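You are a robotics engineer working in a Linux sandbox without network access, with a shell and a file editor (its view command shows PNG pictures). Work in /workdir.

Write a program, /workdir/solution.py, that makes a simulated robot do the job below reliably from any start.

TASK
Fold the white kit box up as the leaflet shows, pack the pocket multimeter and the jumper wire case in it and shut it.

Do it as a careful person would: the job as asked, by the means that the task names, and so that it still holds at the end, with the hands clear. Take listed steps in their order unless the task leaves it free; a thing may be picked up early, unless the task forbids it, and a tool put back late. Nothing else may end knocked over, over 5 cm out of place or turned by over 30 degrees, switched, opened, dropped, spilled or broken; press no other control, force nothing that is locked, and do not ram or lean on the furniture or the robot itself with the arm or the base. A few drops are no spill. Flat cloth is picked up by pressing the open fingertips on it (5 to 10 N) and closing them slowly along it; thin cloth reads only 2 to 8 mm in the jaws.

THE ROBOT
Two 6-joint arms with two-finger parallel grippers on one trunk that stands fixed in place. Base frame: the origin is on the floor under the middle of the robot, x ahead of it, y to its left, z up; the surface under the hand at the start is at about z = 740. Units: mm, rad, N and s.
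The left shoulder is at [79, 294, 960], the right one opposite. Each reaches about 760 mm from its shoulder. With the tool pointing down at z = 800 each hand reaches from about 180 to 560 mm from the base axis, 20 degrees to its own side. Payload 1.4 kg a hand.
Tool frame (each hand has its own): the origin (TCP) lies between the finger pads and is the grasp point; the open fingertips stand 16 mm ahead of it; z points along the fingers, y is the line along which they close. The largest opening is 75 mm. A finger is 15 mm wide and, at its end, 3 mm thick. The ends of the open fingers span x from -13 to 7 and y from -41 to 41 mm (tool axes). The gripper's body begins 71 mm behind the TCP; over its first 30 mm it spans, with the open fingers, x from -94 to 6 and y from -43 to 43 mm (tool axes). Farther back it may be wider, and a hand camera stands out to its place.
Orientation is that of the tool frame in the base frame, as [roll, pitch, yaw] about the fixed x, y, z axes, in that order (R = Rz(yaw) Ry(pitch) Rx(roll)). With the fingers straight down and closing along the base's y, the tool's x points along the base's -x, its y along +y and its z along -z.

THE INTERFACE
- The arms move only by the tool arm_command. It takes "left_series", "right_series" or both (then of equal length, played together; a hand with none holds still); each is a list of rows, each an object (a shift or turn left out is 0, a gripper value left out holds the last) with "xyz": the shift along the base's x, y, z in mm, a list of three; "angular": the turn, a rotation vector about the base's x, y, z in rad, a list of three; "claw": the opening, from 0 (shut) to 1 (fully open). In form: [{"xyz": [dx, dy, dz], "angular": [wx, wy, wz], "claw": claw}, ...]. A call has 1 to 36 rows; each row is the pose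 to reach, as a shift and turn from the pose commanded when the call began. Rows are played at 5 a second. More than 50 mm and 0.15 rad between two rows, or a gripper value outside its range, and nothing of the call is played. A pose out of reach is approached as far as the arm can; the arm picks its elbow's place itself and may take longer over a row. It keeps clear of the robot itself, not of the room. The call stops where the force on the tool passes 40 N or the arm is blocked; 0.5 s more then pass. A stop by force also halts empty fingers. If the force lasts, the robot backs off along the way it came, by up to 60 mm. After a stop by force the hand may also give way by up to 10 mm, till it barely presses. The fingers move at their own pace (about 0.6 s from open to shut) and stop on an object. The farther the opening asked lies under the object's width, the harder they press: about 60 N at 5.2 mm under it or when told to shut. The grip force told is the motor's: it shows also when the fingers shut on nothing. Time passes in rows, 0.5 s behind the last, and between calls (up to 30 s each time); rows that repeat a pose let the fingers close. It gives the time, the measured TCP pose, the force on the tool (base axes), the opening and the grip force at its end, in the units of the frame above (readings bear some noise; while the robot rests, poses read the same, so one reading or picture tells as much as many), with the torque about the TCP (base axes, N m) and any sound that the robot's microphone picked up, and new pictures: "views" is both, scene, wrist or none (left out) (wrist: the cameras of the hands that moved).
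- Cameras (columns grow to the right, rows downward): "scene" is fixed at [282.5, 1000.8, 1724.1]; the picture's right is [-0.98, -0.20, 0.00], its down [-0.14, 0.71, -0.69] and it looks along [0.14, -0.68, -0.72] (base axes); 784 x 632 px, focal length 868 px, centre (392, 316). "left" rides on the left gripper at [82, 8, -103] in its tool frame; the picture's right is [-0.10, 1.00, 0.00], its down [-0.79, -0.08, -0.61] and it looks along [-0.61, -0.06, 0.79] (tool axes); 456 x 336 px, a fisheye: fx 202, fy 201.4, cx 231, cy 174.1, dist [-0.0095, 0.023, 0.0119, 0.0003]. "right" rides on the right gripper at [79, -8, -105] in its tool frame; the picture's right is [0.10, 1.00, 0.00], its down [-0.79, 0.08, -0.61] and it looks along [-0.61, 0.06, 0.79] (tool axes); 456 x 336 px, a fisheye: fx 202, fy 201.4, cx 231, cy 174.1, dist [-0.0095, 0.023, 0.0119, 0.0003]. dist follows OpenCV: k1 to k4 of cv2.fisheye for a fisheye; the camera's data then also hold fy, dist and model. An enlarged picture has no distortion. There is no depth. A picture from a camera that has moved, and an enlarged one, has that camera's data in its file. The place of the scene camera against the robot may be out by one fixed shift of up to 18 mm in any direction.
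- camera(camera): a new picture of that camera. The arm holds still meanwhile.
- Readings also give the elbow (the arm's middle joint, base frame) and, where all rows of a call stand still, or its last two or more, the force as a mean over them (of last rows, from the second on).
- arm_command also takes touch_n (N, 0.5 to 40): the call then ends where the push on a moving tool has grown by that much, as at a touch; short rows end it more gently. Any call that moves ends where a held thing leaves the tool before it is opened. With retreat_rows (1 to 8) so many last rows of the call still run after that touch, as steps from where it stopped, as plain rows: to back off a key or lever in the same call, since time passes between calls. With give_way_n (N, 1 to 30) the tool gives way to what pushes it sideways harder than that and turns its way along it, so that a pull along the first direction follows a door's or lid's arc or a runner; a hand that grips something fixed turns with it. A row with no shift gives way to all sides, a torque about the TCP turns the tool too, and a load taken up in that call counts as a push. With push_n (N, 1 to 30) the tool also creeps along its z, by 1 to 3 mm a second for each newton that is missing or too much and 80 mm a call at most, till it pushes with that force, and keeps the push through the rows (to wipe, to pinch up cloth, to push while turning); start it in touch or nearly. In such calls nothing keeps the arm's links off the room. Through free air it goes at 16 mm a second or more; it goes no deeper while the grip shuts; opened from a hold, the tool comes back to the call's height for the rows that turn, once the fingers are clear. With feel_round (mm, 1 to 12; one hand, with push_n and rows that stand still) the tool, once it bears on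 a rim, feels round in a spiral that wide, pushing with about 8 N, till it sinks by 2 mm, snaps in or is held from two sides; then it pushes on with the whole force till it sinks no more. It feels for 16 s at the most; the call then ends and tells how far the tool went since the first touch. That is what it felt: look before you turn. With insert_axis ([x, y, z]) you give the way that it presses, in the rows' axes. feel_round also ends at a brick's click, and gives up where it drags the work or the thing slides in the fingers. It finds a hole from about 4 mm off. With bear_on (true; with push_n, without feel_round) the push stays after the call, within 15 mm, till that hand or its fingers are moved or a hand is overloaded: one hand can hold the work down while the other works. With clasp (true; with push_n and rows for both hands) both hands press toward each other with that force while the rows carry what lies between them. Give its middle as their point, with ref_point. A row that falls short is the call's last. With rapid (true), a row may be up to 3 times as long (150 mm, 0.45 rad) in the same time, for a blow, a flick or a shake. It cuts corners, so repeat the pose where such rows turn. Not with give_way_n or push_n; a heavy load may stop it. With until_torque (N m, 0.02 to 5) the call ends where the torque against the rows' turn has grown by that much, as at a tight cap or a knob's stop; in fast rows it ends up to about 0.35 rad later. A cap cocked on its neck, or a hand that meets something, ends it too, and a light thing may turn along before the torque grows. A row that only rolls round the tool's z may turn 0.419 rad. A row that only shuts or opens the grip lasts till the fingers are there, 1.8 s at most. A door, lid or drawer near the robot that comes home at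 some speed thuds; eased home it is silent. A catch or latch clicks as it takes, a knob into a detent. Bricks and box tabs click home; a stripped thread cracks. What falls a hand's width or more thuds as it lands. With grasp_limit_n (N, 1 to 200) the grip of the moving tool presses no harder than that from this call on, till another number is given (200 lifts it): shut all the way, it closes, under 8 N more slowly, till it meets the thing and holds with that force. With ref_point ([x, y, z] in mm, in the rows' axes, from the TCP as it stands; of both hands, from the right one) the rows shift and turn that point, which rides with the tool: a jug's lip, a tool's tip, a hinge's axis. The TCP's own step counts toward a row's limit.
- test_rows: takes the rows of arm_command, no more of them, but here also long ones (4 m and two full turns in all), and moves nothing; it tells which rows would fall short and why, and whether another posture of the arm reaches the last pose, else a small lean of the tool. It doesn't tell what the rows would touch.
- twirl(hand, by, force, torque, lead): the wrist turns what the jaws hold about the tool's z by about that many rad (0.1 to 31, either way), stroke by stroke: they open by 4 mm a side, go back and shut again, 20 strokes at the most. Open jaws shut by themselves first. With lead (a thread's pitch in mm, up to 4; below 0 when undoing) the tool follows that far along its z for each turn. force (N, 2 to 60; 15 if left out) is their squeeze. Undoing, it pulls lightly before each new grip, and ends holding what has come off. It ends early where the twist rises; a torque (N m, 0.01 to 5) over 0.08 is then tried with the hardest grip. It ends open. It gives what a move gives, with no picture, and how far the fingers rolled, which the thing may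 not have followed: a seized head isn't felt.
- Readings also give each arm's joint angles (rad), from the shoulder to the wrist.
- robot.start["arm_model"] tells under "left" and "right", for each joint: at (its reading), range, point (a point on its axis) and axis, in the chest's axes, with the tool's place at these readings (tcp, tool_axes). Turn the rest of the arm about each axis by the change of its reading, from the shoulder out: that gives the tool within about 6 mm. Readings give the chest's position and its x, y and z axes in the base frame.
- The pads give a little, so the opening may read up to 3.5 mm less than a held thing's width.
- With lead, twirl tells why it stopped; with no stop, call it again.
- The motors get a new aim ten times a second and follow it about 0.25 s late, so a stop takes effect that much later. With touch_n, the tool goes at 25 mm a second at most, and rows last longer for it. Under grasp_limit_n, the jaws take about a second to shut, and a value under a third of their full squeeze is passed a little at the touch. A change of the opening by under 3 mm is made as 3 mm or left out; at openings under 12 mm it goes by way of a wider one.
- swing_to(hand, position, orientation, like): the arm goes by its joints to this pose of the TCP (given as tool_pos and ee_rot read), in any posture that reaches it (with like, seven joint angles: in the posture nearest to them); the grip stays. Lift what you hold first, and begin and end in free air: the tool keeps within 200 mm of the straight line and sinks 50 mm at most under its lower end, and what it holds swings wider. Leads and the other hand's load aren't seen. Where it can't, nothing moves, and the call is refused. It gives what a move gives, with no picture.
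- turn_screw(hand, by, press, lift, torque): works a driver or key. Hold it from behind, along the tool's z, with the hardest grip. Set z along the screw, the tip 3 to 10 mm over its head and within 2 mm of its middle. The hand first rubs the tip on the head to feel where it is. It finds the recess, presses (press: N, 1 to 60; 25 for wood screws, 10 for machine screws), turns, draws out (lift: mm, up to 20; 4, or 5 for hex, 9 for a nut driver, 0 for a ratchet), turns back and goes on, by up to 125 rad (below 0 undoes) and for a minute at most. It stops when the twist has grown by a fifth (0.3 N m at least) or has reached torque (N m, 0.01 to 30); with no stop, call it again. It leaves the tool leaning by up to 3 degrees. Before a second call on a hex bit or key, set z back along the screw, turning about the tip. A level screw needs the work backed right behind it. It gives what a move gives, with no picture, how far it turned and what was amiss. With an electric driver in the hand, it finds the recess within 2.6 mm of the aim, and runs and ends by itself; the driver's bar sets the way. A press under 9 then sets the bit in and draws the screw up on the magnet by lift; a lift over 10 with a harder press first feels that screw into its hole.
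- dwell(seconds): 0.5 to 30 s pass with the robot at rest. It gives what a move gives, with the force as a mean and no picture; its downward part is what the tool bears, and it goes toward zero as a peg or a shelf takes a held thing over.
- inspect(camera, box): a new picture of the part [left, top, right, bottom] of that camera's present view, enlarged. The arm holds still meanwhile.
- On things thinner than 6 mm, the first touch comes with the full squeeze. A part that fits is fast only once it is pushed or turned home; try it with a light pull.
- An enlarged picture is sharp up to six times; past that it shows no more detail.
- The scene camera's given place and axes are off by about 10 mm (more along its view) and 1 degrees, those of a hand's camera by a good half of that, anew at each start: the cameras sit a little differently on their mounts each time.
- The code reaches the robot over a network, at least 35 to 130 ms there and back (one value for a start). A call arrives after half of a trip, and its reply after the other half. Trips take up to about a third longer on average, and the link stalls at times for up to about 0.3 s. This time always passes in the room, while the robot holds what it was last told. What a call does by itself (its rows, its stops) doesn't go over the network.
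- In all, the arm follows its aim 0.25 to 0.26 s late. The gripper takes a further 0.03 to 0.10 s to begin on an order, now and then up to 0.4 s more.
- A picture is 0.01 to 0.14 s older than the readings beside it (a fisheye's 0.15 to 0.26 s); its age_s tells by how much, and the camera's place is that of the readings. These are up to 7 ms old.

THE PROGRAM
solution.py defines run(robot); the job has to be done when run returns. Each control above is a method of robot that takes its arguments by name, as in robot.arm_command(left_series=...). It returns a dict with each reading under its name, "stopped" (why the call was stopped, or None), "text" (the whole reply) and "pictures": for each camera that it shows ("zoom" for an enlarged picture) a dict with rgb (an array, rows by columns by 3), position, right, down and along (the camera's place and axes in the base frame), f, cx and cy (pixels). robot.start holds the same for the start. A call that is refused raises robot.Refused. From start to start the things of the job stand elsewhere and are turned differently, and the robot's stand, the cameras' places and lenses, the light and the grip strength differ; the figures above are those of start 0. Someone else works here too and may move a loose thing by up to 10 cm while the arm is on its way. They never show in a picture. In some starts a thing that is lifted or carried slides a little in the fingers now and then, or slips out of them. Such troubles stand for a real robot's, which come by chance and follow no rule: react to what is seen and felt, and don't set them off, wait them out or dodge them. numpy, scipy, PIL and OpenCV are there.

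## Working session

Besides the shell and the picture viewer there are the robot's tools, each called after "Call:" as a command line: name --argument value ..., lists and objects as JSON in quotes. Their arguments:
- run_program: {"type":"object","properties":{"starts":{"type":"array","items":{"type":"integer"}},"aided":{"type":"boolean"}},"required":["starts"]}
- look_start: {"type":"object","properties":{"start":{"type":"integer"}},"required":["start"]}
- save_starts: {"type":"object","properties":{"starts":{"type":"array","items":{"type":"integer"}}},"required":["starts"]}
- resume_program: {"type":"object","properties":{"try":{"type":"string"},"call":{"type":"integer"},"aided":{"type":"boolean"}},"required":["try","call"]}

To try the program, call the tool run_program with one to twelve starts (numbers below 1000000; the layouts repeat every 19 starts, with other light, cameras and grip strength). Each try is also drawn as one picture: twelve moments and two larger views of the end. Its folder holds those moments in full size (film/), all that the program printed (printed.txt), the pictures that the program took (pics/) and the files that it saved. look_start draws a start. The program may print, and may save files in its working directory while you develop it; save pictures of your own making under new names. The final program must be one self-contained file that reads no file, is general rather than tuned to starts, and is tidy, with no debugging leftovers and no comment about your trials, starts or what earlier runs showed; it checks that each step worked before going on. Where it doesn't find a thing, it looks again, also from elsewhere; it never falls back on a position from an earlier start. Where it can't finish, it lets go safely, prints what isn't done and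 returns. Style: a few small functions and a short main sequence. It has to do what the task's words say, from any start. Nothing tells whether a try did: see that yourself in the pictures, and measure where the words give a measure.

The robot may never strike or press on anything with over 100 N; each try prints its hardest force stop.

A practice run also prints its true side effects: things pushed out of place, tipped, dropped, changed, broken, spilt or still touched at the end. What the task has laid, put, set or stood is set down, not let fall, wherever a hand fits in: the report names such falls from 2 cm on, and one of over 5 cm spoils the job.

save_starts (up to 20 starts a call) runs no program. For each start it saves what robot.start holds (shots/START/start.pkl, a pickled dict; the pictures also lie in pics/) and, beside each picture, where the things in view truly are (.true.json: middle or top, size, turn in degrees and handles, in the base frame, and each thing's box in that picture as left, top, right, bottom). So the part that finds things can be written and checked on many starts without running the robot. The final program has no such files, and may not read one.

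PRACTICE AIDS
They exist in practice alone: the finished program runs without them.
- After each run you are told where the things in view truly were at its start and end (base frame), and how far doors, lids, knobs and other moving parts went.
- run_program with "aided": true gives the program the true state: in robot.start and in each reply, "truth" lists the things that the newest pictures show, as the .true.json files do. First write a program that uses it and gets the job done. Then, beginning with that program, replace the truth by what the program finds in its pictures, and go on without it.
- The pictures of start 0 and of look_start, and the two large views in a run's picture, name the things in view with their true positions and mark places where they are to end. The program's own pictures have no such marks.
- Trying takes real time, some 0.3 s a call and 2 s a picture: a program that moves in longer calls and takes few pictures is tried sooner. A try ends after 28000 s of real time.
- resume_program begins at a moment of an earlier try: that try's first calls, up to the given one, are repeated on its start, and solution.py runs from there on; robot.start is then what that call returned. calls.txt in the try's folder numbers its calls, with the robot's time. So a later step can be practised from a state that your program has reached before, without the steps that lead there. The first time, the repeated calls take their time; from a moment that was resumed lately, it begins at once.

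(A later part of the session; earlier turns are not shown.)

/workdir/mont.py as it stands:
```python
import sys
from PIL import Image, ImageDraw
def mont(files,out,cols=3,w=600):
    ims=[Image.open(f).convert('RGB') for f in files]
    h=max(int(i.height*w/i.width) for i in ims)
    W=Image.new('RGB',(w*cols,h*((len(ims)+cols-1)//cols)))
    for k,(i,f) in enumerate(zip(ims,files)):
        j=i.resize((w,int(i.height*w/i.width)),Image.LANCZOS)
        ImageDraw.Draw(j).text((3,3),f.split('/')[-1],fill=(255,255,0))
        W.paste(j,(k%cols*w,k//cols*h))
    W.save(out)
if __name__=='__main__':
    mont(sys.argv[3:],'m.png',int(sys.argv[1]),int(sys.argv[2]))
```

```bash
cd /workdir; cat src/c_vision.py
```

```text
# ---------------------------------------------------------------- seeing

class Picture:
    """What a hand's fisheye camera shows. Its frame is where the camera is taken to be."""

    def __init__(self, rig, hand):
        rig.wait(0.5)
        data = rig.robot.camera(camera=hand)['pictures'][hand]
        self.hand, self.readings = hand, {h: (arm.reading, arm.width) for h, arm in rig.arms.items()}
        self.rgb = cv2.GaussianBlur(data['rgb'].astype('f4'), (0, 0), 0.6)
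        _, self.table_level, blue = np.median(np.vstack([self.rgb[greenness(*self.rgb.T).T > 0.9], (62, 90, 83)]), 0)
        self.rgb[..., 2] *= 0.92 * self.table_level / blue
        self.focal, self.centre = np.array([data['f'], data['fy']]), np.array([data['cx'], data['cy']]) - 0.5
        self.distortion = np.r_[data['dist'][::-1], 1]
        axes = Rotation.from_matrix(np.array([data['right'], data['down'], data['along']]).T).as_matrix()
        self.frame = pose(axes, data['position'])
        self.mount = inverse(rig.arms[hand].reading) @ self.frame
        self.errors = None  # of its arm in this posture, once they are known

    def place(self, rig, errors=None):
        """Work out where the camera was, and what of the arms stood in its view."""
        balls, errors = [], self.errors if errors is None else errors
        for hand, (reading, width) in self.readings.items():
            T = true_pose(hand, reading, errors if hand == self.hand and errors is not None else rig.belief.errors(hand))
            balls.append(arm_balls(hand, joints_for(hand, T), width))
            if hand == self.hand:
                self.frame = T @ rig.arms[hand].mount
                balls[-1] = balls[-1][:GRIPPER_BALLS - 4]
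        self.eye, self.balls = self.frame[:3, 3], np.vstack(balls) + (0, 0, 0, 3)
        return self

    def pixels(self, points, frame=None):
        local = apply(inverse(self.frame if frame is None else frame), points)
        radius = np.hypot(local[..., :1], local[..., 1:2]) + 1e-9
        angle = np.minimum(np.arctan2(radius, local[..., 2:]), 1.5)
        return self.centre + self.focal * local[..., :2] / radius * angle * np.polyval(self.distortion, angle ** 2)

    def within(self, pixels):
        return (np.abs(pixels - (228, 168)) < (226, 166)).all(-1) & (np.linalg.norm(pixels - self.centre, axis=-1) < 222)

    def shows(self, points):
        far, centres = np.linalg.norm(points - self.eye, axis=-1, keepdims=True), self.balls[:, :3] - self.eye
        depth = (points - self.eye) / far @ centres.T
        hidden = ((centres ** 2).sum(1) - depth ** 2 < self.balls[:, 3] ** 2) & (depth > 0) & (depth < far)
        return self.within(self.pixels(points)) & ~hidden.any(-1)

    def colours(self, pixels):
        """Red, green and blue at these pixels."""
        return np.moveaxis(cv2.remap(self.rgb, pixels.astype('f4'), None, cv2.INTER_LINEAR), -1, 0) * self.within(pixels)

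    def whiteness(self, red, green, blue):
        return (1 - greenness(red, green, blue)) * (red > 0.6 * self.table_level)


def greenness(red, green, blue):
    """1 on the table, 0 on anything grey, white or blue."""
    return np.clip(((green - red) / (green + red + 1) - 0.03) / 0.08, 0, 1) * (blue < 1.15 * green)


FINGER_MARKS = np.array([(4.5, -39.4, 13.9), (6.5, -61.0, -63.0), (4.5, 39.4, 13.9), (2.8, 62.5, -69.6)])  # left hand


def mounting(pictures):
    """How a camera sits on its hand, from where the open fingers' tips and outer corners show.

    The fingers are what stays dark in all the pictures."""
    first = pictures[0]
    light = np.max([p.rgb[..., 1] + 3 * np.maximum(p.rgb[..., 1] - p.rgb[..., 0], 0) for p in pictures], 0)
    light = cv2.resize(light, None, fx=4, fy=4)
    finger, around = np.percentile(light[560:1200, 320:1520], (15, 75))
    parts = cv2.connectedComponents(np.uint8(light < 0.6 * finger + 0.4 * around))[1]
    dark = (np.argwhere(parts[:1160] == parts[-1, 920])[:, ::-1] - 1.5) / 4
    marks = FINGER_MARKS if first.hand == 'left' else FINGER_MARKS[[2, 3, 0, 1]] * (1, -1, 1)
    seen = []
    for side, way in ((-1, (0, -1)), (-1, (-1, 0)), (1, (0, -1)), (1, (1, 0))):
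        half = dark[side * (dark[:, 0] - first.centre[0]) > 0]
        seen.append(half[half @ way > (half @ way).max() - 1.5].mean(0))

    def mount(x):
        return first.mount @ pose(rotation(0.008 * x[:3]), 7 * x[3:])

    fit = least_squares(lambda x: np.r_[(first.pixels(marks, mount(x)) - seen).ravel() / 0.4, x], np.zeros(6))
    debug(' mount', first.hand, fit.cost, fit.x)
    return mount(fit.x) if fit.cost < 25 else None


def drawn_blank():
    """The flat blank at two cells a mm: each cell holds the number of its panel, from 1, or 0."""
    sheet = np.zeros((1100, 700), np.uint8)
    for number, panel in enumerate(PANELS.values(), 1):
        cv2.fillPoly(sheet, [np.int32((panel.outline + SHEET_CORNER) * 32)], number, shift=4)
    return sheet


def blank_edges(spacing=5):
    """Points along the panels' outlines, on both faces: the panel's number, the point, the way along and the way out."""
    edges = []
    for number, panel in enumerate(PANELS.values()):
        sense = np.sign(cv2.contourArea(np.float32(panel.outline), True))
        for a, b in zip(np.array(panel.outline), np.roll(panel.outline, -1, 0)):
            length, along = np.linalg.norm(b - a), np.r_[unit(b - a), 0]
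            for distance in np.arange((length / 2 - 2) % spacing + 2, length - 2, spacing):
                edges += [(number, np.r_[a, z] + distance * along, along, sense * cross(along, Z)) for z in (0, CARD)]
    return map(np.array, zip(*edges))


SHEET_CORNER = np.array([175, 210])
SHEET = drawn_blank()
EDGE_PANELS, EDGE_POINTS, EDGE_WAYS, EDGE_NORMALS = blank_edges()


def covered(box, eye, points):
    """Whether the box lies on the lines of sight from the eye through these points."""
    hit = np.zeros(points.shape[:-1], bool)
    for number, frame in enumerate(box.frames.values(), 1):
        start, ways = apply(inverse(frame), eye), (points - eye) @ frame[:3, :3]
        for height in (0, CARD / 2, CARD):
            far = (height - start[2]) / (ways[..., 2] + 1e-9)
            cells = 2 * (start[:2] + far[..., None] * ways[..., :2] + SHEET_CORNER) + 0.5
            cells = np.clip(cells, 0, (699, 1099)).astype(int)
            hit |= (SHEET[cells[..., 1], cells[..., 0]] == number) & (far > 0)
    return hit


def edge_points(box, edges=slice(None), beside=0):
    frames = np.array(list(box.frames.values()))[EDGE_PANELS[edges]]
    return np.einsum('nij,nj->ni', frames[:, :3, :3], (EDGE_POINTS + beside)[edges]) + frames[:, :3, 3]


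def bare(rig, eye, points, but=None):
    """Whether the lines of sight through these points go on to the table, past the things on it."""
    if rig.table is None:
        return np.ones(points.shape[:-1], bool)
    ground = eye + (points - eye) * (eye[2] - TABLE) / np.maximum(eye[2] - points[..., 2:], 1)
    hidden = [block.grown(6).covers(eye, ground) for name, block in rig.things.items() if name != but]
    return (on_top(rig.table, ground) > 14) & ~np.any(hidden, 0)


def outline(rig, box, picture):
    """The edge points where the box stands out against the table, with their pixels and the outward normals there."""
    points, eye = edge_points(box), picture.eye
    faces = (EDGE_POINTS - CARD / 2) * Z
    ways, *sides = (edge_points(box, beside=v) - points for v in (EDGE_WAYS, EDGE_NORMALS, faces))
    outward = np.cross(points - eye, ways)
    square = np.linalg.norm(outward, axis=1) > 0.3 * np.linalg.norm(points - eye, axis=1)
    signs = [np.sign((side * outward).sum(1)) for side in sides]
    outward *= (signs[0] / np.linalg.norm(outward, axis=1))[:, None]
    edges = np.flatnonzero(square & (signs[0] == signs[1]))
    around = points[edges] + np.array([0.7, 2.5, 4])[:, None, None] * outward[edges]
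    edges = edges[~covered(box, eye, around).any(0) & picture.shows(around[1]) & bare(rig, eye, around[1])]
    pixels = picture.pixels(points[edges])
    normals = (picture.pixels((points + ways)[edges]) - pixels) @ [[0, -1], [1, 0]]
    normals *= np.sign(((picture.pixels((points + outward)[edges]) - pixels) * normals).sum(1, keepdims=True))
    return edges, pixels, normals / np.linalg.norm(normals, axis=1, keepdims=True)


def card_edges(picture, pixels, normals, reach):
    """How far out along each normal the card gives way to the table, in pixels, and whether it does within reach.

    The card's cut edge is dark, so the change is looked for in hue rather than in brightness."""
    places = np.arange(-reach.max() - 9, reach.max() + 4, 0.5)
    red, green, blue = picture.colours(pixels[:, None] + places[:, None] * normals[:, None])
    white, table = np.float32(picture.whiteness(red, green, blue)), np.float32(greenness(red, green, blue))
    hue = green - red * np.median(np.r_[green[white > 0.9] / red[white > 0.9], 1])
    white, table = cv2.blur(white, (16, 1)), cv2.blur(table, (4, 1))
    likely = (np.roll(white, 8, 1) > 0.3) & (np.roll(table, 3, 1) < 0.5) & (np.roll(table, -4, 1) > 0.7)
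    likely &= np.abs(places) <= reach[:, None]
    rise = np.roll(hue, -2, 1) - np.roll(hue, 2, 1)
    rows, best = np.arange(len(rise)), np.argmax(rise * likely / (1 + (places / reach[:, None]) ** 2), 1)
    before, peak, after = (np.roll(rise, -k, 1)[rows, best] for k in (-1, 0, 1))
    fine = np.clip((before - after) / np.minimum(before - 2 * peak + after, -1e-6) / 4, -0.5, 0.5)
    return places[best] + fine, likely[rows, best] & (peak > 4)


def fit_outline(rig, picture, least=0.5):
    """Correct the belief by the box's outline in a picture. Returns whether at least this share of it was found."""
    belief, hand = rig.belief, picture.hand
    prior = np.r_[belief.mean, np.zeros(6)]
    spread = block_diag(belief.spread, np.diag(JOINT_SLACK ** 2))
    nudges = np.diag(np.sqrt(np.diag(spread)) / 1000)

    def scene(x):
        errors = x[ARM_PART[hand]] + np.r_[x[-6:], np.zeros(5)]
        return believed_box(x), true_pose(hand, picture.readings[hand][0], errors) @ rig.arms[hand].mount, errors

    x = prior
    for doubt in (3, 3, 2, 1, 0.5, 0.2, 0, 0):
        box, _, errors = scene(x)
        edges, pixels, normals = outline(rig, box, picture.place(rig, errors))
        if len(edges) < 20:
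            return False
        slopes = np.array([((picture.pixels(edge_points(box, edges), frame) - pixels) * normals).sum(1) / nudge.sum()
                           for nudge in nudges for box, frame, _ in [scene(x + nudge)]]).T
        reach = np.clip(doubt * np.sqrt((slopes @ spread * slopes).sum(1)), 2.5, 36)
        offsets, found = card_edges(picture, pixels, normals, reach)
        change = np.zeros(len(x))
        for scale in (2, 1, 0.5, 0.25, 0.2):
            weighted = slopes.T * found / (1 + ((offsets - slopes @ change) / (scale * reach)) ** 2)
            certainty = np.linalg.inv(spread) + weighted @ slopes
            change = np.linalg.solve(certainty, weighted @ offsets + np.linalg.solve(spread, prior - x))
        x = x + change
    fitting = found & (np.abs(offsets - slopes @ change) < 1)
    surprise = np.sqrt((x - prior) @ np.linalg.solve(spread, x - prior))
    debug_fit(picture, pixels, fitting, surprise, offsets - slopes @ change)
    if fitting.mean() < least or surprise > 8:
        return False
    belief.update(x[:-6], np.linalg.inv(certainty)[:-6, :-6])
    picture.errors = scene(x)[2]
    return True


CELL = 3
TABLE_CELLS = np.dstack([*np.mgrid[60:800:CELL, -560:720:CELL], np.full((247, 427), TABLE)])


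def table_view(picture):
    """The colours at the table's cells; black where the picture does not show them."""
    shown = cv2.resize(np.uint8(picture.shows(TABLE_CELLS[::4, ::4])), TABLE_CELLS.shape[1::-1]) > 0
    return picture.colours(picture.pixels(TABLE_CELLS)) * shown


def search(pictures, evidence, covers, guess, yaws, size, rim=4):
    """Where on the table a thing's outline matches the evidence best, as x, y and yaw, and how well, up to 1.

    The evidence is 1 for the thing and -1 for the table; covers(frame, eye, points) tells what the thing hides."""
    reach = np.arange(-(size // CELL), size // CELL + 1) * CELL
    points = np.dstack([*np.meshgrid(reach + guess[0], reach + guess[1], indexing='ij'), np.full(2 * reach.shape, TABLE)])
    ring, best = np.ones((2 * rim + 1,) * 2, np.uint8), (-1, None)
    evidence = [cv2.medianBlur(signs, 5) for signs in evidence]
    for yaw in yaws:
        masks = [np.float32(covers(on_table(*guess[:2], yaw), picture.eye, points)) for picture in pictures]
        match = 1
        for border in (cv2.erode, cv2.dilate):
            patterns = [mask - border(mask, ring) for mask in masks]
            score, seen = (sum(cv2.filter2D(kind(a), -1, kind(b), borderType=cv2.BORDER_CONSTANT)
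                               for a, b in zip(evidence, patterns)) for kind in (np.positive, np.abs))
            match = match * np.maximum(score / (seen + np.abs(patterns).sum((1, 2)).max() / 2), 0)
        cell = np.unravel_index(match.argmax(), match.shape)
        best = max(best, (match[cell] ** 0.5, (*TABLE_CELLS[cell][:2], yaw)))
    return best[1], best[0]


def table_outline(pictures):
    """The corners of as much of the table top as has been seen."""
    green = np.uint8(sum(greenness(*table_view(picture)) > 0.9 for picture in pictures) > 0)
    parts, sizes = cv2.connectedComponentsWithStats(cv2.morphologyEx(green, cv2.MORPH_OPEN, np.ones((4, 4))))[1:3]
    return cv2.convexHull(np.float32(TABLE_CELLS[(parts > 0) & (sizes[parts, cv2.CC_STAT_AREA] > 400), :2]))[:, 0]


def on_top(corners, points):
    """How far the points lie within the table's edges."""
    sides = np.roll(corners, -1, 0) - corners
    inward = sides[:, ::-1] * (-1, 1) / np.linalg.norm(sides, axis=1, keepdims=True)
    return (points[..., :2] @ inward.T - (corners * inward).sum(1)).min(-1)


def white_things(rig, picture, but=None):
    """1 at the table's cells that something white hides, -1 at those that show."""
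    colours = table_view(picture.place(rig))
    return np.float32(picture.whiteness(*colours) - greenness(*colours)) * bare(rig, picture.eye, TABLE_CELLS, but)


def find_box(rig, picture, turns):
    """Search a picture for the box, as far as it is believed to be folded, and fit its outline."""
    evidence, angles, before = [white_things(rig, picture)], rig.box.angles, (rig.belief.mean, rig.belief.spread)
    place = rig.belief.mean[PLACE_PART]
    for yaws, rim in ((turns, 7), (np.arange(-3, 4, 2), 4)):
        place, match = search([picture], evidence, lambda frame, eye, points: covered(Box(frame, angles), eye, points),
                              place, place[2] + yaws, 340, rim)
    debug(' box', np.array(place), str(round(match, 2)))
    rig.belief.reset(PLACE_PART, place, (12, 12, 4))
    if match > 0.15 and fit_outline(rig, picture):
        return True
    rig.belief.update(*before)
    return False


def gauge(rig, picture, name):
    """The angle at which a panel hides just what it does of the table. Where several do, the expected one."""
    evidence, expected = white_things(rig, picture), rig.box.angles[name]
    near = (evidence != 0) & (np.linalg.norm(TABLE_CELLS - rig.box.crease(name)[:3, 3], axis=-1) < 260)
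    near &= on_top(rig.table, TABLE_CELLS) > 20
    return max([expected, *range(-18, 121, 6)], key=lambda angle: evidence[near] @ covered(
        rig.box.folded({name: angle}), picture.eye, TABLE_CELLS[near]) - 20 * (angle != expected) - abs(angle - expected) / 5)


def leaflet_at(frame, thickness=150):
    return Block('leaflet', frame @ turn(Y, 27), (0, -210, 0), (thickness, 210, 297))


def find_leaflet(rig, pictures):
    evidence = [white_things(rig, p) * ~covered(rig.box, p.eye, TABLE_CELLS) for p in pictures]
    place = 620, 150, 0
    for turns in (range(-40, 41, 5), range(-6, 7, 2), range(-2, 3)):
        place, match = search(pictures, evidence, lambda frame, eye, points: leaflet_at(frame, 3).covers(eye, points),
                              place, place[2] + np.array(turns), 300)
    debug(' leaflet', np.array(place), round(match, 2))
    if match > 0.3:
        rig.things['leaflet'] = leaflet_at(on_table(*place))
    return match > 0.3


ITEM_SIZES = {'jumper wire case': (50, 115, 18), 'pocket multimeter': (54, 108, 16)}
SLOTS = {'pocket multimeter': (42, 4, CARD), 'jumper wire case': (-42, 4, CARD)}  # their places in the box


def item_at(name, frame):
    width, length, height = ITEM_SIZES[name]
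    return Block(name, frame, (-width / 2, -length / 2, 0), (width / 2, length / 2, height))


def find_item(rig, name, pictures):
    """Search the table for an item by its outline. The case has a thin blue rim, which blurs into the table's green."""
    evidence, is_case = [], name == 'jumper wire case'
    for picture in pictures:
        red, green, blue = table_view(picture.place(rig))
        bluish = cv2.blur(np.float32((blue > 1.15 * green) & (blue > 1.35 * red)), (35 if is_case else 21,) * 2) > 0.01
        shown = (green > 0) & bare(rig, picture.eye, TABLE_CELLS, name) & ~covered(rig.box, picture.eye, TABLE_CELLS)
        evidence.append(np.float32(1 - 2 * greenness(red, green, blue)) * shown * (bluish == is_case))

    def covers(frame, eye, points):
        return item_at(name, frame).grown(-2 * is_case).covers(eye, points)

    last = rig.things[name].frame if name in rig.things else on_table(450, -200, 0)
    place = *last[:2, 3], heading(last)
    for turns in (range(-90, 90, 10), range(-8, 9, 2), range(-2, 3)):
        place, match = search(pictures, evidence, covers, place, place[2] + np.array(turns), 110, rim=3)
    debug(' item', name, np.array(place), str(round(match, 2)))
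    if match > 0.44:
        rig.things[name] = item_at(name, on_table(*place))
    return match > 0.44


FACE_CELL = 1.5


def plan_view(picture, frame, size):
    """The pattern that a picture shows in a frame's plane, so far to each side of its origin."""
    x, y = (np.arange(-(half // FACE_CELL), half // FACE_CELL + 1) * FACE_CELL for half in size)
    points = apply(frame, np.dstack(np.meshgrid(x, y, 0, indexing='ij')))
    shades = np.log(np.dstack(picture.colours(picture.pixels(points))) + 20).astype('f4')
    shades += 3 * (shades - shades.mean(-1, keepdims=True))
    return shades - cv2.GaussianBlur(shades, (0, 0), 5)


def face_of(item, picture):
    return plan_view(picture, item.frame @ shift(0, 0, item.high[2]), np.subtract(item.high[:2], 2))


def recognise(item, face, picture, places):
    """The item where its top looks most like the face, or None. Places are frames, each with how far off it may be."""
    best, found = 0.62, None
    for frame, reach in places:
        view = plan_view(picture, frame @ shift(0, 0, item.high[2]), np.add(item.high[:2], reach) - 2)
        scores = cv2.matchTemplate(view, face, cv2.TM_CCOEFF_NORMED)
        if scores.max() > best:
            offset = (np.unravel_index(scores.argmax(), scores.shape) - np.array(scores.shape) // 2) * FACE_CELL
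            best, found = scores.max(), item._replace(frame=frame @ shift(*offset, 0))
    debug(' recognise', item.name, round(100 * best), found and (describe(found.frame), found.frame[2, 3], np.degrees(np.arccos(found.frame[2, 2]))))
    return found


def resting_places(box, name):
    """Where an item that was carried to the box may be: flat in it or before it, or leaning on its front wall."""
    flat = [(shift(0, y, z) @ turn(Z, yaw), 90) for y, z in ((0, CARD), (-170, 0)) for yaw in range(0, 360, 4)]
    leaning = [(shift(SLOTS[name][0], edge, 51) @ turn(X, -side * slope)
                @ shift(0, side * ((51 - floor) / ray(slope)[1] - ITEM_SIZES[name][1] / 2), 0) @ turn(Z, yaw + turned), (36, 9))
               for side, edge, floor in ((1, -74.5, CARD), (-1, -83.5, 0)) for slope in range(26, 72, 3)
               for yaw in range(-18, 19, 3) for turned in (0, 180)]
    return [(box.frame @ frame, reach) for frame, reach in flat + leaning]


def spot(rig, name, picture):
    """Find an item in a picture: at the box by its face, or on the table by its outline."""
    found = name in rig.faces and recognise(rig.things[name], rig.faces[name], picture.place(rig), resting_places(rig.box, name))
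    if found:
        rig.things[name] = found
    return bool(found) or find_item(rig, name, [picture])


def gone(rig, name, picture):
    """Whether a picture shows the table where an item should be."""
    item = rig.things[name]
    points = apply(item.frame, np.mgrid[-0.7:0.7:5j, -0.85:0.85:9j, 1:2].reshape(3, -1).T * item.high)
    return (greenness(*picture.colours(picture.pixels(points)[None])) * picture.shows(points)).mean() > 0.3


SURVEY_VIEWS = (  # the hand, its place and its pointing
    ('left', (330, 330, 960), (0, 0, 0)), ('left', (370, 100, 970), (180, 20, 180)), ('left', (330, -20, 950), (0, 0, 0)),
    ('left', (330, 120, 900), (0, 0, -90)), ('left', (330, 200, 880), (0, 0, 70)),
    ('right', (330, 50, 880), (0, 0, -30)), ('right', (330, 0, 900), (0, 0, 90)), ('right', (330, -50, 950), (0, 0, 0)),
    ('right', (420, -220, 980), (180, 25, 180)), ('right', (330, -300, 960), (0, 0, 0)))


def survey(rig):
    """Learn how the cameras and the arms stand, and where the blank, the table, the leaflet and the items are."""
    for offset in ((0, 0, 0), (-30, 45, 20), (-30, -45, 20)):
        pictures, rig.table = [], None
        rig.belief.reset(PLACE_PART, (380, 100, 0), 100)
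        for hand, place, way in SURVEY_VIEWS:
            rig.park(other(hand))
            rig.travel(hand, Step(pose(pointing(*way), np.add(place, offset)), WIDEST))
            pictures.append(Picture(rig, hand))
        for hand, arm in rig.arms.items():
            arm.mount = mounting([picture for picture in pictures if picture.hand == hand])
        if any(arm.mount is None for arm in rig.arms.values()):
            continue
        if not any(find_box(rig, picture, np.arange(-48, 49, 6)) for picture in pictures):
            continue
        for picture in pictures:
            fit_outline(rig, picture)
        rig.table = table_outline([picture.place(rig) for picture in pictures[:3] + pictures[-3:]])
        if find_leaflet(rig, pictures[:3]):
            break
    else:
        raise Failed('the box or the leaflet is not to be seen')
    for name in [name for name in ITEM_SIZES if not find_item(rig, name, pictures[-3:])]:
        seek(rig, name)


def vantage(rig, hand, target, distance):
    """Bring a hand's camera to where it sees the target past the fingers, and take a picture."""
    options = []
    for azimuth, tilt, share in itertools.product((90, 125, 160, 55), (0, 15, 30), (1, 0.8)):
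        axes = pointing(heading(rig.box.frame) + SIDE[hand] * azimuth, tilt, 180)
        sight = np.array([80, 0, -104]) + distance * share * np.array([-0.21, 0, 0.98])
        options.append((abs(azimuth - 90) / 10 + tilt / 5 + 20 * (1 - share), Step(pose(axes, target - axes @ sight), WIDEST)))
    room = rig.alone if rig.idle(other(hand)) else rig.clearance
    rig.travel(hand, best_of('look', options, lambda step: room(hand, [step], working=False)))
    return Picture(rig, hand)


def overview(rig, names=()):
    """Look at the box from above, find it anew and read the angles of the named creases. Returns the picture."""
    middle = 0.7 * np.mean([np.mean(PANELS[name].outline, 0)[1] for name in names] or [60])
    for hand in (rig.worker, other(rig.worker)):
        try:
            picture = vantage(rig, hand, apply(rig.box.frame, (0, middle, 0)), 330)
        except NoRoom:
            continue
        rig.belief.loosen()
        if fit_outline(rig, picture, 0.75) or find_box(rig, picture, np.arange(-30, 31, 6)):
            rig.belief.expect({name: gauge(rig, picture, name) for name in names}, 5)
            if fit_outline(rig, picture):
                return picture
        rig.park(hand)
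    raise Failed('the box is not to be seen')


def look(rig, hand):
    """Correct the belief, and this hand's aim, by a picture from where the hand stands."""
    picture = Picture(rig, hand)
    rig.belief.loosen()
    if not fit_outline(rig, picture, 0.35):
        raise Failed('the box is not where it was')
    rig.arms[hand].errors = picture.errors
    debug_look(rig, picture)
    for name in ITEM_SIZES:
        if gone(rig, name, picture):
            rig.astray.add(name)
            raise Failed(f'the {name} is not where it was')


def seek(rig, name):
    """Look for an item where it was last, and then in the box and over the rest of the table."""
    known = [rig.things[name].frame[:3, 3], rig.box.frame[:3, 3]] if name in rig.things else []
    for target in known + [(x, y, TABLE) for x, y in ((420, -250), (540, -200), (300, -300), (400, -100), (480, -350))]:
        with contextlib.suppress(NoRoom):
            if spot(rig, name, vantage(rig, 'right', target, 300)):
                return rig.astray.discard(name)
    raise Failed(f'the {name} is not to be seen')
```

```bash
cd /workdir; sed -n 1,62p runs/104_start60/log.txt | grep -v "closed\|rocked" | cut -c1-170 | sed -n 10,42p; ls runs/104_start60 | head -60 | tr '\n' ' '; ls runs/104_start60/pics/*.png | sed 's/.*\///' | tr '\n' ' ' | cut -c1-900
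```

```text
STOP 107.0 row 21 (left hand): the force on the tool passed its limit at 40 [] 21/29 q [-3 58 86 54 98 74] dq [  1   7   0 -13   4   4] gap 68 F [2 0 0]
 plan bend the left side left 40 35 -1 9.4 joints
 plan hold the box z[-0.18,0.68,-0.71]x[-0.97,-0.26,-0.0] 25.0 strain
 look 12 139/140s1 501,264,-15.1 ls=20 | d-2,3,0.3 
 [170.9]  pinched l [-97.5 37.5 36.8][-95.4 37.5 37.1] e[ 2.7 -2.4 2.8][-0.5 -1. -0.2] w2.1 F[-4 -1 1] t 
 [175.0] in l [-72.2 37.4 32.6][-59.1 37.4 24.5] e[ 5.5 -2.6 1.8][-0.2 -1.2 0.1] w15.4 F[-3 0 2] t | d1,3,-0.7 ls=122
 lead [-31.1  16.1  36.8] 0.0
 [186.8] peak l [-63.2 36.8 14.8][-41.2 36.6 14.1] e[ 2.8 -3.2 -3.8][-0.5 0. -0.4] w22.0 F[-2 0 19] t | d1,3,-0.7 ls=151 lfe=-37 lbe=-37
 plan look z[-0.0,-0.0,-1.0]x[0.26,0.97,-0.0] 25.0 strain
[197.3] #13 bend left side 124/135s1 124/135s1 > ls=90 lfe=-18 lbe=-16 504,266,-16.1 | d-1,0,0.2 
 plan carry the jumper wire case @360,-220,-135 1 30 0 0 25.0 strain
 item jumper wire case [555.  -5. -25.] 0.52
 [220.0] taken r [ 96.9 -246.5 3.5][ 146. -254.1 3.5] e[-1.4 1.3 -1. ][0.1 0.1 0.1] w49.7 F[1 0 2] t[0 0 0 0 0 0] | d-1,0,0.2 
 [230.6] carried r [ 2.4 -481.9 20.9][ -21.5 -525.5 20.8] e[-0.4 0.1 -1.6][0.3 0.3 0.2] w49.7 F[ 0 -1 0] t | d-2,0,0.2 
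 recognise jumper wire case 87 ('@2,0,-90', 22.7, 150.0)
 slid [0. 0. 0.] [0. 0. 0.]
 [237.6] down r [ -2.2 -484.1 0.2][ -26.1 -527.7 1. ] e[-4.8 -1.9 -1.8][-0.4 1.2 0.2] w49.7 F[0 0 0] t[0 0 0 0 0 0] | d-2,0,0.2 
 plan look z[0.0,0.0,-1.0]x[-0.28,-0.96,-0.0] 25.0 strain
 recognise jumper wire case 62 None
 item jumper wire case [ 351. -218. -133.] 0.55
[247.1] #17 aside jumper wire case  > 504,266,-16.1 | d-2,0,0.2 
 plan carry the pocket multimeter @480,-220,0 1 0 0 0 25.0 strain
 item pocket multimeter [ 417. -125.   32.] 0.63
PRINT Trying again, as the jaws missed the pocket multimeter.
plan look z[0.0,0.0,-1.0]x[-0.28,-0.96,-0.0] -32.5 joints
 plan look z[-0.0,-0.0,-1.0]x[0.28,0.96,-0.0] 25.0 strain
 plan look z[0.07,0.25,-0.97]x[-0.27,-0.93,-0.26] 25.0 strain
 recognise pocket multimeter 62 None
 item pocket multimeter [450. -38.  28.] 0.55
[280.9] #20 bend right side 135/143s1 136/143s0 > 505,265,-16.2 | d-3,1,0.3 
 plan carry the pocket multimeter @480,-220,0 1 0 0 0 25.0 strain
 recognise pocket multimeter 66 ('@410,31,-148', 740.0, 0.0)
PRINT Trying again, as the jaws missed the pocket multimeter.
calls.txt film film.png fit001.jpg fit002.jpg fit003.jpg fit004.jpg fit005.jpg fit006.jpg fit007.jpg fit008.jpg fit009.jpg fit010.jpg fit011.jpg fit012.jpg fit013.jpg fit019.jpg fit022.jpg fit025.jpg fit028.jpg fit031.jpg fit037.jpg fit038.jpg fit039.jpg fit040.jpg fit041.jpg fit042.jpg fit043.jpg fit044.jpg fit045.jpg fit046.jpg fit047.jpg fit048.jpg fit049.jpg fit050.jpg fit051.jpg fit052.jpg fit053.jpg fit054.jpg fit055.jpg fit056.jpg fit057.jpg fit058.jpg fit059.jpg fit061.jpg fit064.jpg fit066.jpg fit068.jpg fit070.jpg fit073.jpg log.txt pics printed.txt shot001.pkl shot002.pkl shot003.pkl shot004.pkl shot005.pkl shot006.pkl shot007.pkl 000_left.png 000_right.png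 000_scene.png 004_left.png 008_left.png 011_left.png 015_left.png 019_left.png 024_right.png 028_right.png 032_right.png 035_right.png 039_right.png 044_left.png 059_left.png 077_left.png 093_left.png 105_left.png 120_left.png 124_left.png 129_left.png 135_right.png 142_right.png 144_right.png 147_right.png 150_right.png 156_right.png 162_right.png 165_right.png 178_left.png 181_right.png 186_right.png 198_left.png 201_right.png 206_right.png 217_left.png 220_right.png 225_right.png 237_left.png 240_right.png 245_right.png 258_left.png 261_right.png 266_right.png 273_right.png 275_right.png 277_right.png 279_right.png 286_right.png 291_right.png 295_left.png 304_left.png 307_left.png 319_left.png 332_left.png 347_left.png 359_left.png 369_left.png 373_left.png 377_left.png 386_right.png 393_right.png 399_right.png 403_right.png 409_right.png 415_right.png 418_r
```

```bash
cd /workdir/runs/104_start60/pics; python ../../../mont.py 4 390 156_right.png 162_right.png 165_right.png 178_left.png 181_right.png 186_right.png 201_right.png 206_right.png 220_right.png 240_right.png 261_right.png 266_right.png; ls m.png /workdir/m.png; grep -n "camera" ../calls.txt | sed -n 18,34p | cut -c1-80
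```

```text
/workdir/m.png
m.png
103:103 197.4 s camera
108:108 212.1 s camera
114:114 220.0 s camera
116:116 221.2 s camera
119:119 230.6 s camera
121:121 231.7 s camera
127:127 237.7 s camera
132:132 247.2 s camera
135:135 255.9 s camera
146:146 276.0 s camera
149:149 281.0 s camera
153:153 295.8 s camera
163:163 326.5 s camera
166:166 334.3 s camera
170:170 351.2 s camera
180:180 373.2 s camera
183:183 381.2 s camera
```

View /workdir/runs/104_start60/pics/m.png

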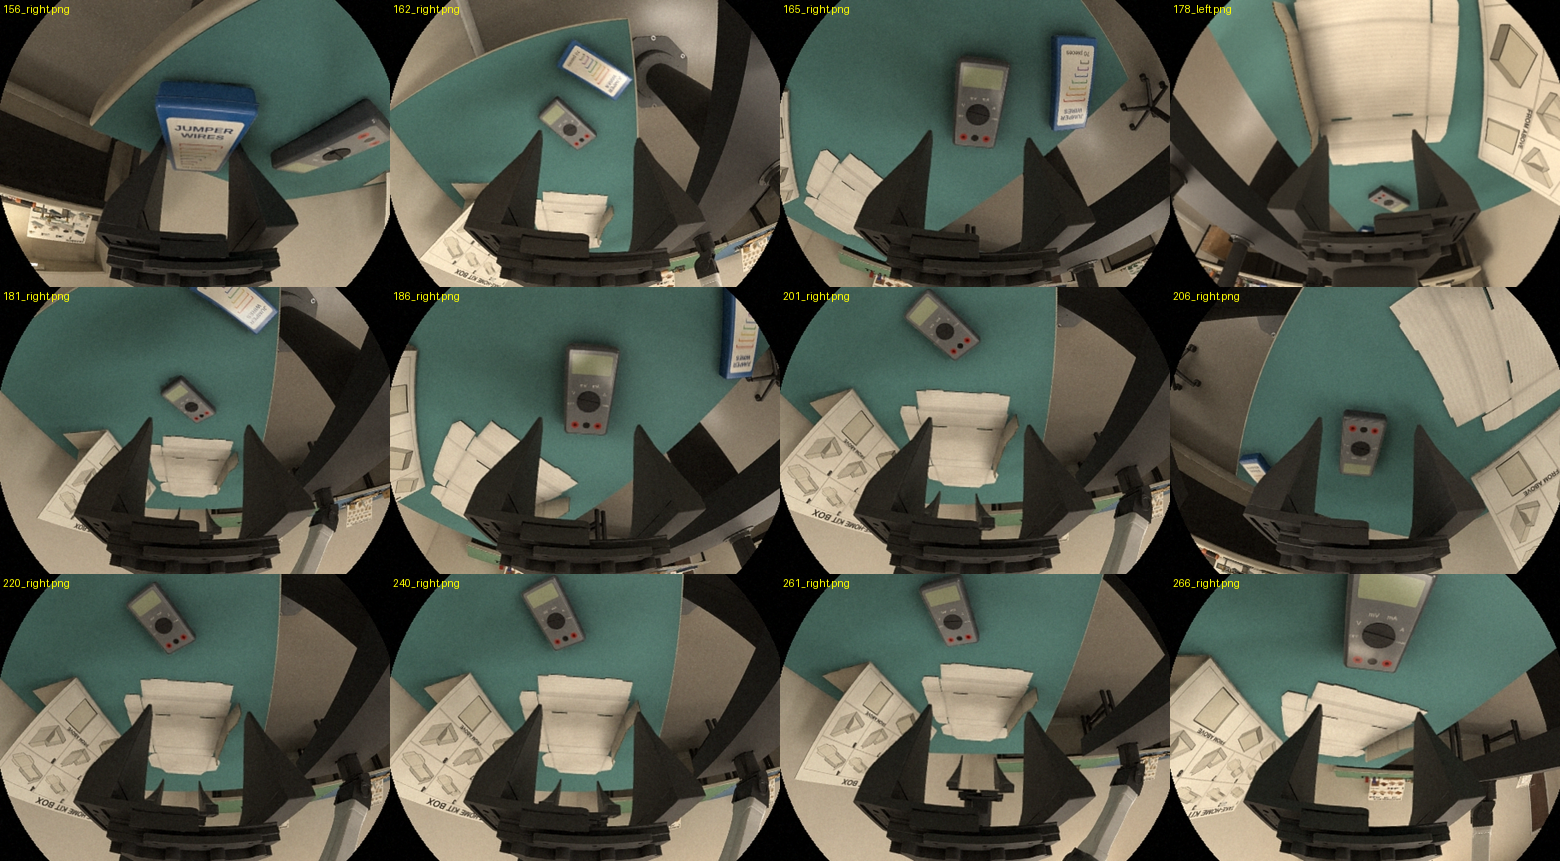

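```bash
cd /workdir; for r in 50 61 71; do echo "== $r"; grep -B4 -A2 "PRINT Trying again, as the card" runs/104_start$r/log.txt | grep -v "plan look" | sed -E 's/ t\[[^]]*\]//; s/[0-9]+\/[0-9]+s[0-9] ?//g' | cut -c1-175; done; grep -h "recognise" runs/09[3-9]*/log.txt runs/10*/log.txt | grep -v None | awk '{for(i=1;i<=NF;i++) if ($i ~ /^[0-9]+$/) {print $i; break}}' | sort -n | uniq -c | tr '\n' ' '
```

```text
== 50
[1127.1] #42 bend left lid wing > bw=8 llw=105 393,51,-5.4 | d-2,0,0.1 
 plan raise the lid right lid wing left 40 38 1 25.0 strain
 look 43 393,52,-5.4 rs=92 ls=92 rfe=90 lfe=88 rbe=84 lbe=85 fw=92 wt=78 iw=100 bw=8 l=-3 rlw=104 llw=105 lfp=77 | d-3,-1,-0.0 rbe=88 l=-0
PRINT Trying again, as the card does not lie flat in the jaws.
[1160.4] #44 raise_lid back wall > 392,50,-5.4 | d-3,1,0.1 rbe=88 bw=6 l=-1
 plan raise the lid right lid wing left 40 38 1 25.0 strain
 plan hold the box z[0.04,0.42,-0.91]x[0.77,-0.59,-0.24] 21.2 left side
 look 45 392,50,-5.4 rs=92 ls=91 rfe=90 lfe=88 rbe=83 lbe=85 fw=91 wt=78 iw=100 bw=8 l=-4 rlw=104 llw=104 lfp=77 | d-3,1,0.1 rbe=88 l=-1
PRINT Trying again, as the card does not lie flat in the jaws.
[1209.2] #46 raise_lid back wall > 391,49,-5.4 | d-2,2,0.0 rbe=88 bw=6 l=-1
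 plan raise the lid right lid wing left 40 38 1 25.0 strain
 plan hold the box z[0.04,0.42,-0.91]x[0.77,-0.59,-0.24] 21.5 left side
 look 47 392,49,-5.4 rs=92 ls=91 rfe=90 lfe=88 rbe=82 lbe=85 fw=91 wt=78 iw=100 bw=9 l=-4 rlw=104 llw=104 lfp=76 | d-3,1,0.0 rbe=88 l=-1
PRINT Trying again, as the card does not lie flat in the jaws.
[1259.2] #48 raise_lid back wall > 392,49,-5.3 | d-3,2,0.1 rbe=88 bw=6 l=-1
== 61
[1193.6] #46 carried > 383,53,-3.3 | d-0,1,-0.2 rfe=90 wt=80
 plan raise the lid right lid wing left 40 38 1 25.0 strain
 plan hold the box z[0.02,0.42,-0.91]x[0.79,-0.57,-0.24] 21.8 left side
 look 47 384,53,-3.4 rs=93 ls=90 rfe=86 lfe=88 rbe=87 lbe=89 fw=91 wt=77 iw=100 bw=8 l=-3 rlw=104 llw=103 lfp=75 | d-1,0,-0.3 rfe=90 wt=80
PRINT Trying again, as the card does not lie flat in the jaws.
[1242.4] #48 raise_lid back wall > rlw=101 383,53,-3.6 | d-1,0,-0.1 rfe=90 wt=80 rlw=99
 plan raise the lid right lid wing left 40 38 1 24.9 joints
 plan hold the box z[0.03,0.42,-0.91]x[0.78,-0.57,-0.24] 21.8 left side
 look 49 383,53,-3.4 rs=93 ls=90 rfe=86 lfe=88 rbe=87 lbe=89 fw=91 wt=77 iw=100 bw=8 l=-3 rlw=100 llw=102 lfp=75 | d-1,1,-0.3 rfe=90 wt=80
PRINT Trying again, as the card does not lie flat in the jaws.
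[1292.2] #50 raise_lid back wall > rlw=97 384,53,-3.8 | d-1,0,0.2 rfe=90 wt=80 bw=5
== 71
[1331.3] #52 bend left lid wing > bw=9 llw=103 371,55,-2.2 | d2,4,0.4 bw=6 l=-0
 plan raise the lid right lid wing left 40 38 1 25.0 strain
 plan hold the box z[0.31,0.49,-0.82]x[0.44,-0.83,-0.33] 16.6 strain
 look 53 371,56,-2.1 rs=90 ls=90 rfe=88 lfe=89 rbe=87 lbe=85 fw=91 wt=78 iw=100 bw=9 l=-3 rlw=104 llw=104 lfp=77 | d2,2,0.3 bw=6 l=-0
PRINT Trying again, as the card does not lie flat in the jaws.
[1384.9] #54 raise_lid back wall > 370,52,-2.1 | d1,4,0.2 bw=6 l=-1
 plan raise the lid right lid wing left 40 38 1 25.0 strain
 plan hold the box z[0.3,0.49,-0.82]x[0.44,-0.83,-0.33] 16.7 strain
STOP 1407.3 row 9 (right hand): the arm was blocked (hand on something outsi [] 9/9 q [ 50  41 126   1  81 -59] dq [ 0  6  4 15 -3  3] gap 137 F [0 0 1]
 look 55 370,53,-2.2 rs=90 ls=90 rfe=88 lfe=89 rbe=87 lbe=85 fw=91 wt=77 iw=100 bw=9 l=-4 rlw=103 llw=104 lfp=76 | d1,3,0.2 bw=6 l=-1
PRINT Trying again, as the card does not lie flat in the jaws.
[1440.4] #56 raise_lid back wall > rlw=99 370,49,-2.7 | d0,5,0.3 wt=80 bw=6 rlw=95
      1 65       3 66       2 67       3 68       1 69       1 70       1 71       1 72       1 73       3 74       1 75       1 76       2 77       4 78       4 79       4 80       5 81       8 82      14 83      14 84      18 85      21 86      16 87      21 88      19 89      29 90      18 91      20 92      15 93       7 94      10 95      11 96       5 97       1 98 
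```

```bash
cd /workdir; for r in 59 64 67; do echo "== $r"; grep -B4 -A6 "PRINT Trying again" runs/104_start$r/log.txt | grep -v "plan look" | sed -E 's/ t\[[^]]*\]//; s/[0-9]+\/[0-9]+s[0-9] ?//g' | cut -c1-150; done; grep -h "STOP" runs/104*/log.txt | cut -c1-170; grep -h "^travel\|^plan" runs/104*/log.txt | sed -E 's/z\[.*\]//' | sort | uniq -c | sort -rn | head -30
```

```text
== 59
[1277.2] #48 raise_lid back wall > bw=13 386,55,-4.0 | d0,1,0.4 rbe=88 iw=96 bw=10 l=-0
 plan carry the pocket multimeter @428,56,-4 1 15 -25 0 15.6 right side
 item pocket multimeter [ 231. -104.   45.] 0.52
PRINT Trying again, as the pocket multimeter has to be taken another way.
[1300.3] #50 pack pocket multimeter > 386,58,-3.8 | d0,-2,0.2 iw=96 bw=10 l=-0
 plan carry the pocket multimeter @429,59,-4 1 30 -25 0 7.7 right side
 recognise pocket multimeter 62 None
 item pocket multimeter [ 228. -101.   45.] 0.57
 [1317.2] taken r [-144.6 -208.7 4.4][-109.5 -168.1 4.3] e[-2.6 0.6 -0.1][-0. 0.2 0.4] w53.6 F[ 0 0 -1] | d0,-2,0.3 iw=96 bw=10 l=-0
== 64
[1256.1] #49 pack pocket multimeter > 382,57,-3.2 | d-6,0,0.1 l=-0 lfp=75
 plan carry the jumper wire case @340,63,177 -1 0 0 0 12.8 pocket multimeter
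 item jumper wire case [ 561. -140.   11.] 0.58
PRINT Trying again, as the jumper wire case has to be taken another way.
[1272.3] #51 pack jumper wire case > 381,58,-3.0 | d-5,-1,-0.1 lfp=75
 plan carry the jumper wire case @339,65,177 -1 0 0 -6 13.8 pocket multimeter
 recognise jumper wire case 62 None
 item jumper wire case [ 561. -140.   10.] 0.59
 [1291.9] taken r [ 213.2 -177.6 5.9][ 164.5 -188.6 0.8] e[-0.3 -0.8 -3.6][-0.2 0.2 -0.3] w50.2 F[0 1 0] | d-5,-2,-0.0 lfp=75
== 67
[1338.3] #54 raise_lid back wall > bw=12 380,52,-2.8 | d5,3,0.3 rfe=90 lbe=87 fw=90
 plan carry the pocket multimeter @423,54,-3 1 15 0 0 13.3 right side
 recognise pocket multimeter 62 None
 item pocket multimeter [ 441. -242. -135.] 0.59
PRINT Trying again, as the jaws missed the pocket multimeter.
 recognise pocket multimeter 62 None
 item pocket multimeter [ 513. -248. -140.] 0.59
[1384.8] #57 pack pocket multimeter > 379,54,-2.7 | d6,1,-0.0 rfe=90 l=-0
 plan carry the pocket multimeter @422,56,-3 1 15 0 0 16.1 right side
STOP 708.8 row 9 (right hand): the arm was blocked (hand on something outsi [] 9/9 q [ 59  46 117   4  88 -51] dq [ 0  6  4 14 -4  3] gap 138 F [1 1 0]
STOP 768.2 row 9 (right hand): the arm was blocked (hand on something outsi [] 9/9 q [ 59  45 119   4  87 -50] dq [ 0  6  4 15 -4  3] gap 139 F [1 0 1]
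STOP 332.2 row 6 (right hand): the force on the tool passed its limit at 40 [] 6/6 q [ 62  59  84  36  93 -26] dq [ -2   7   3 -10   3  -2] gap 70 F [1 2 0]
STOP 377.8 row 20 (right hand): the force on the tool passed its limit at 4 [] 20/25 q [ 53  74  52  61  75 -40] dq [ -2   6   1 -13   7  -4] gap 84 F [2 2 0]
STOP 831.3 row 9 (right hand): the arm was blocked (hand on something outsi [] 9/9 q [ 54  39 129  -2  83 -56] dq [ 0  6  3 16 -3  3] gap 136 F [1 1 0]
STOP 102.0 row 5 (left hand): the force on the tool passed its limit at 40  [] 5/7 q [ 29  55  95  50  81 -57] dq [ 1  8  5  3 -9  1] gap 101 F [2 0 1]
STOP 352.7 row 2 (right hand): the force on the tool passed its limit at 40 [] 2/6 q [ 64  59  83  39  90 -25] dq [-1  7  4 -6 -1  0] gap 69 F [0 0 1]
STOP 1156.4 row 18 (right hand): the force on the tool passed its limit at 4 [] 18/29 q [ 14  39 116  40  81 -79] dq [ -1   4  -1 -14  -4  -4] gap 63 F [-2  0  1]
STOP 107.0 row 21 (left hand): the force on the tool passed its limit at 40 [] 21/29 q [-3 58 86 54 98 74] dq [  1   7   0 -13   4   4] gap 68 F [2 0 0]
STOP 626.4 row 11 (left hand): the force on the tool passed its limit at 40 [] 11/25 q [ 35  53  96  24  85 -60] dq [ 1  6  6  5 -2  1] gap 111 F [ 1  0 -1]
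STOP 919.3 row 25 (left hand): the arm was blocked (hand on something outsi [] 25/25 q [ 10  38 128  10  87 -76] dq [ 0  6  4 14 -6  2] gap 134 F [-1  1  0]
STOP 923.2 row 7 (right hand): the arm was blocked (hand on something outsi [] 7/7 q [ 58  42 125   2  87 -52] dq [ 0  6  4 16 -4  3] gap 136 F [1 1 0]
STOP 1069.8 row 25 (left hand): the arm was blocked (hand on something outsi [] 25/25 q [ 12  40 124  11  86 -78] dq [ 0  5  4 15 -7  3] gap 133 F [ 1  0 -1]
STOP 1073.8 row 7 (right hand): the arm was blocked (hand on something outsi [] 7/7 q [ 58  42 124  -1  86 -55] dq [ 0  6  4 15 -3  3] gap 140 F [1 0 0]
STOP 732.0 row 9 (right hand): the arm was blocked (hand on something outsi [] 9/9 q [ 58  42 123   2  87 -52] dq [ 0  6  4 15 -3  3] gap 137 F [ 0  1 -1]
STOP 838.3 row 9 (right hand): the arm was blocked (hand on something outsi [] 9/9 q [ 60  45 119   4  83 -55] dq [ 0  6  4 15 -3  3] gap 143 F [1 0 1]
STOP 843.2 row 8 (right hand): the arm was blocked (hand on something outsi [] 8/8 q [ 60  44 118   2  83 -55] dq [ 0  5  4 13 -3  3] gap 124 F [0 0 0]
STOP 1407.3 row 9 (right hand): the arm was blocked (hand on something outsi [] 9/9 q [ 50  41 126   1  81 -59] dq [ 0  6  4 15 -3  3] gap 137 F [0 0 1]
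      5 plan look  -32.5 joints
      1 travel left 2.8 joints
      1 travel left 1.3 lid flap
      1 plan roll the wall over right 45 -24 1 2.9 arm
```

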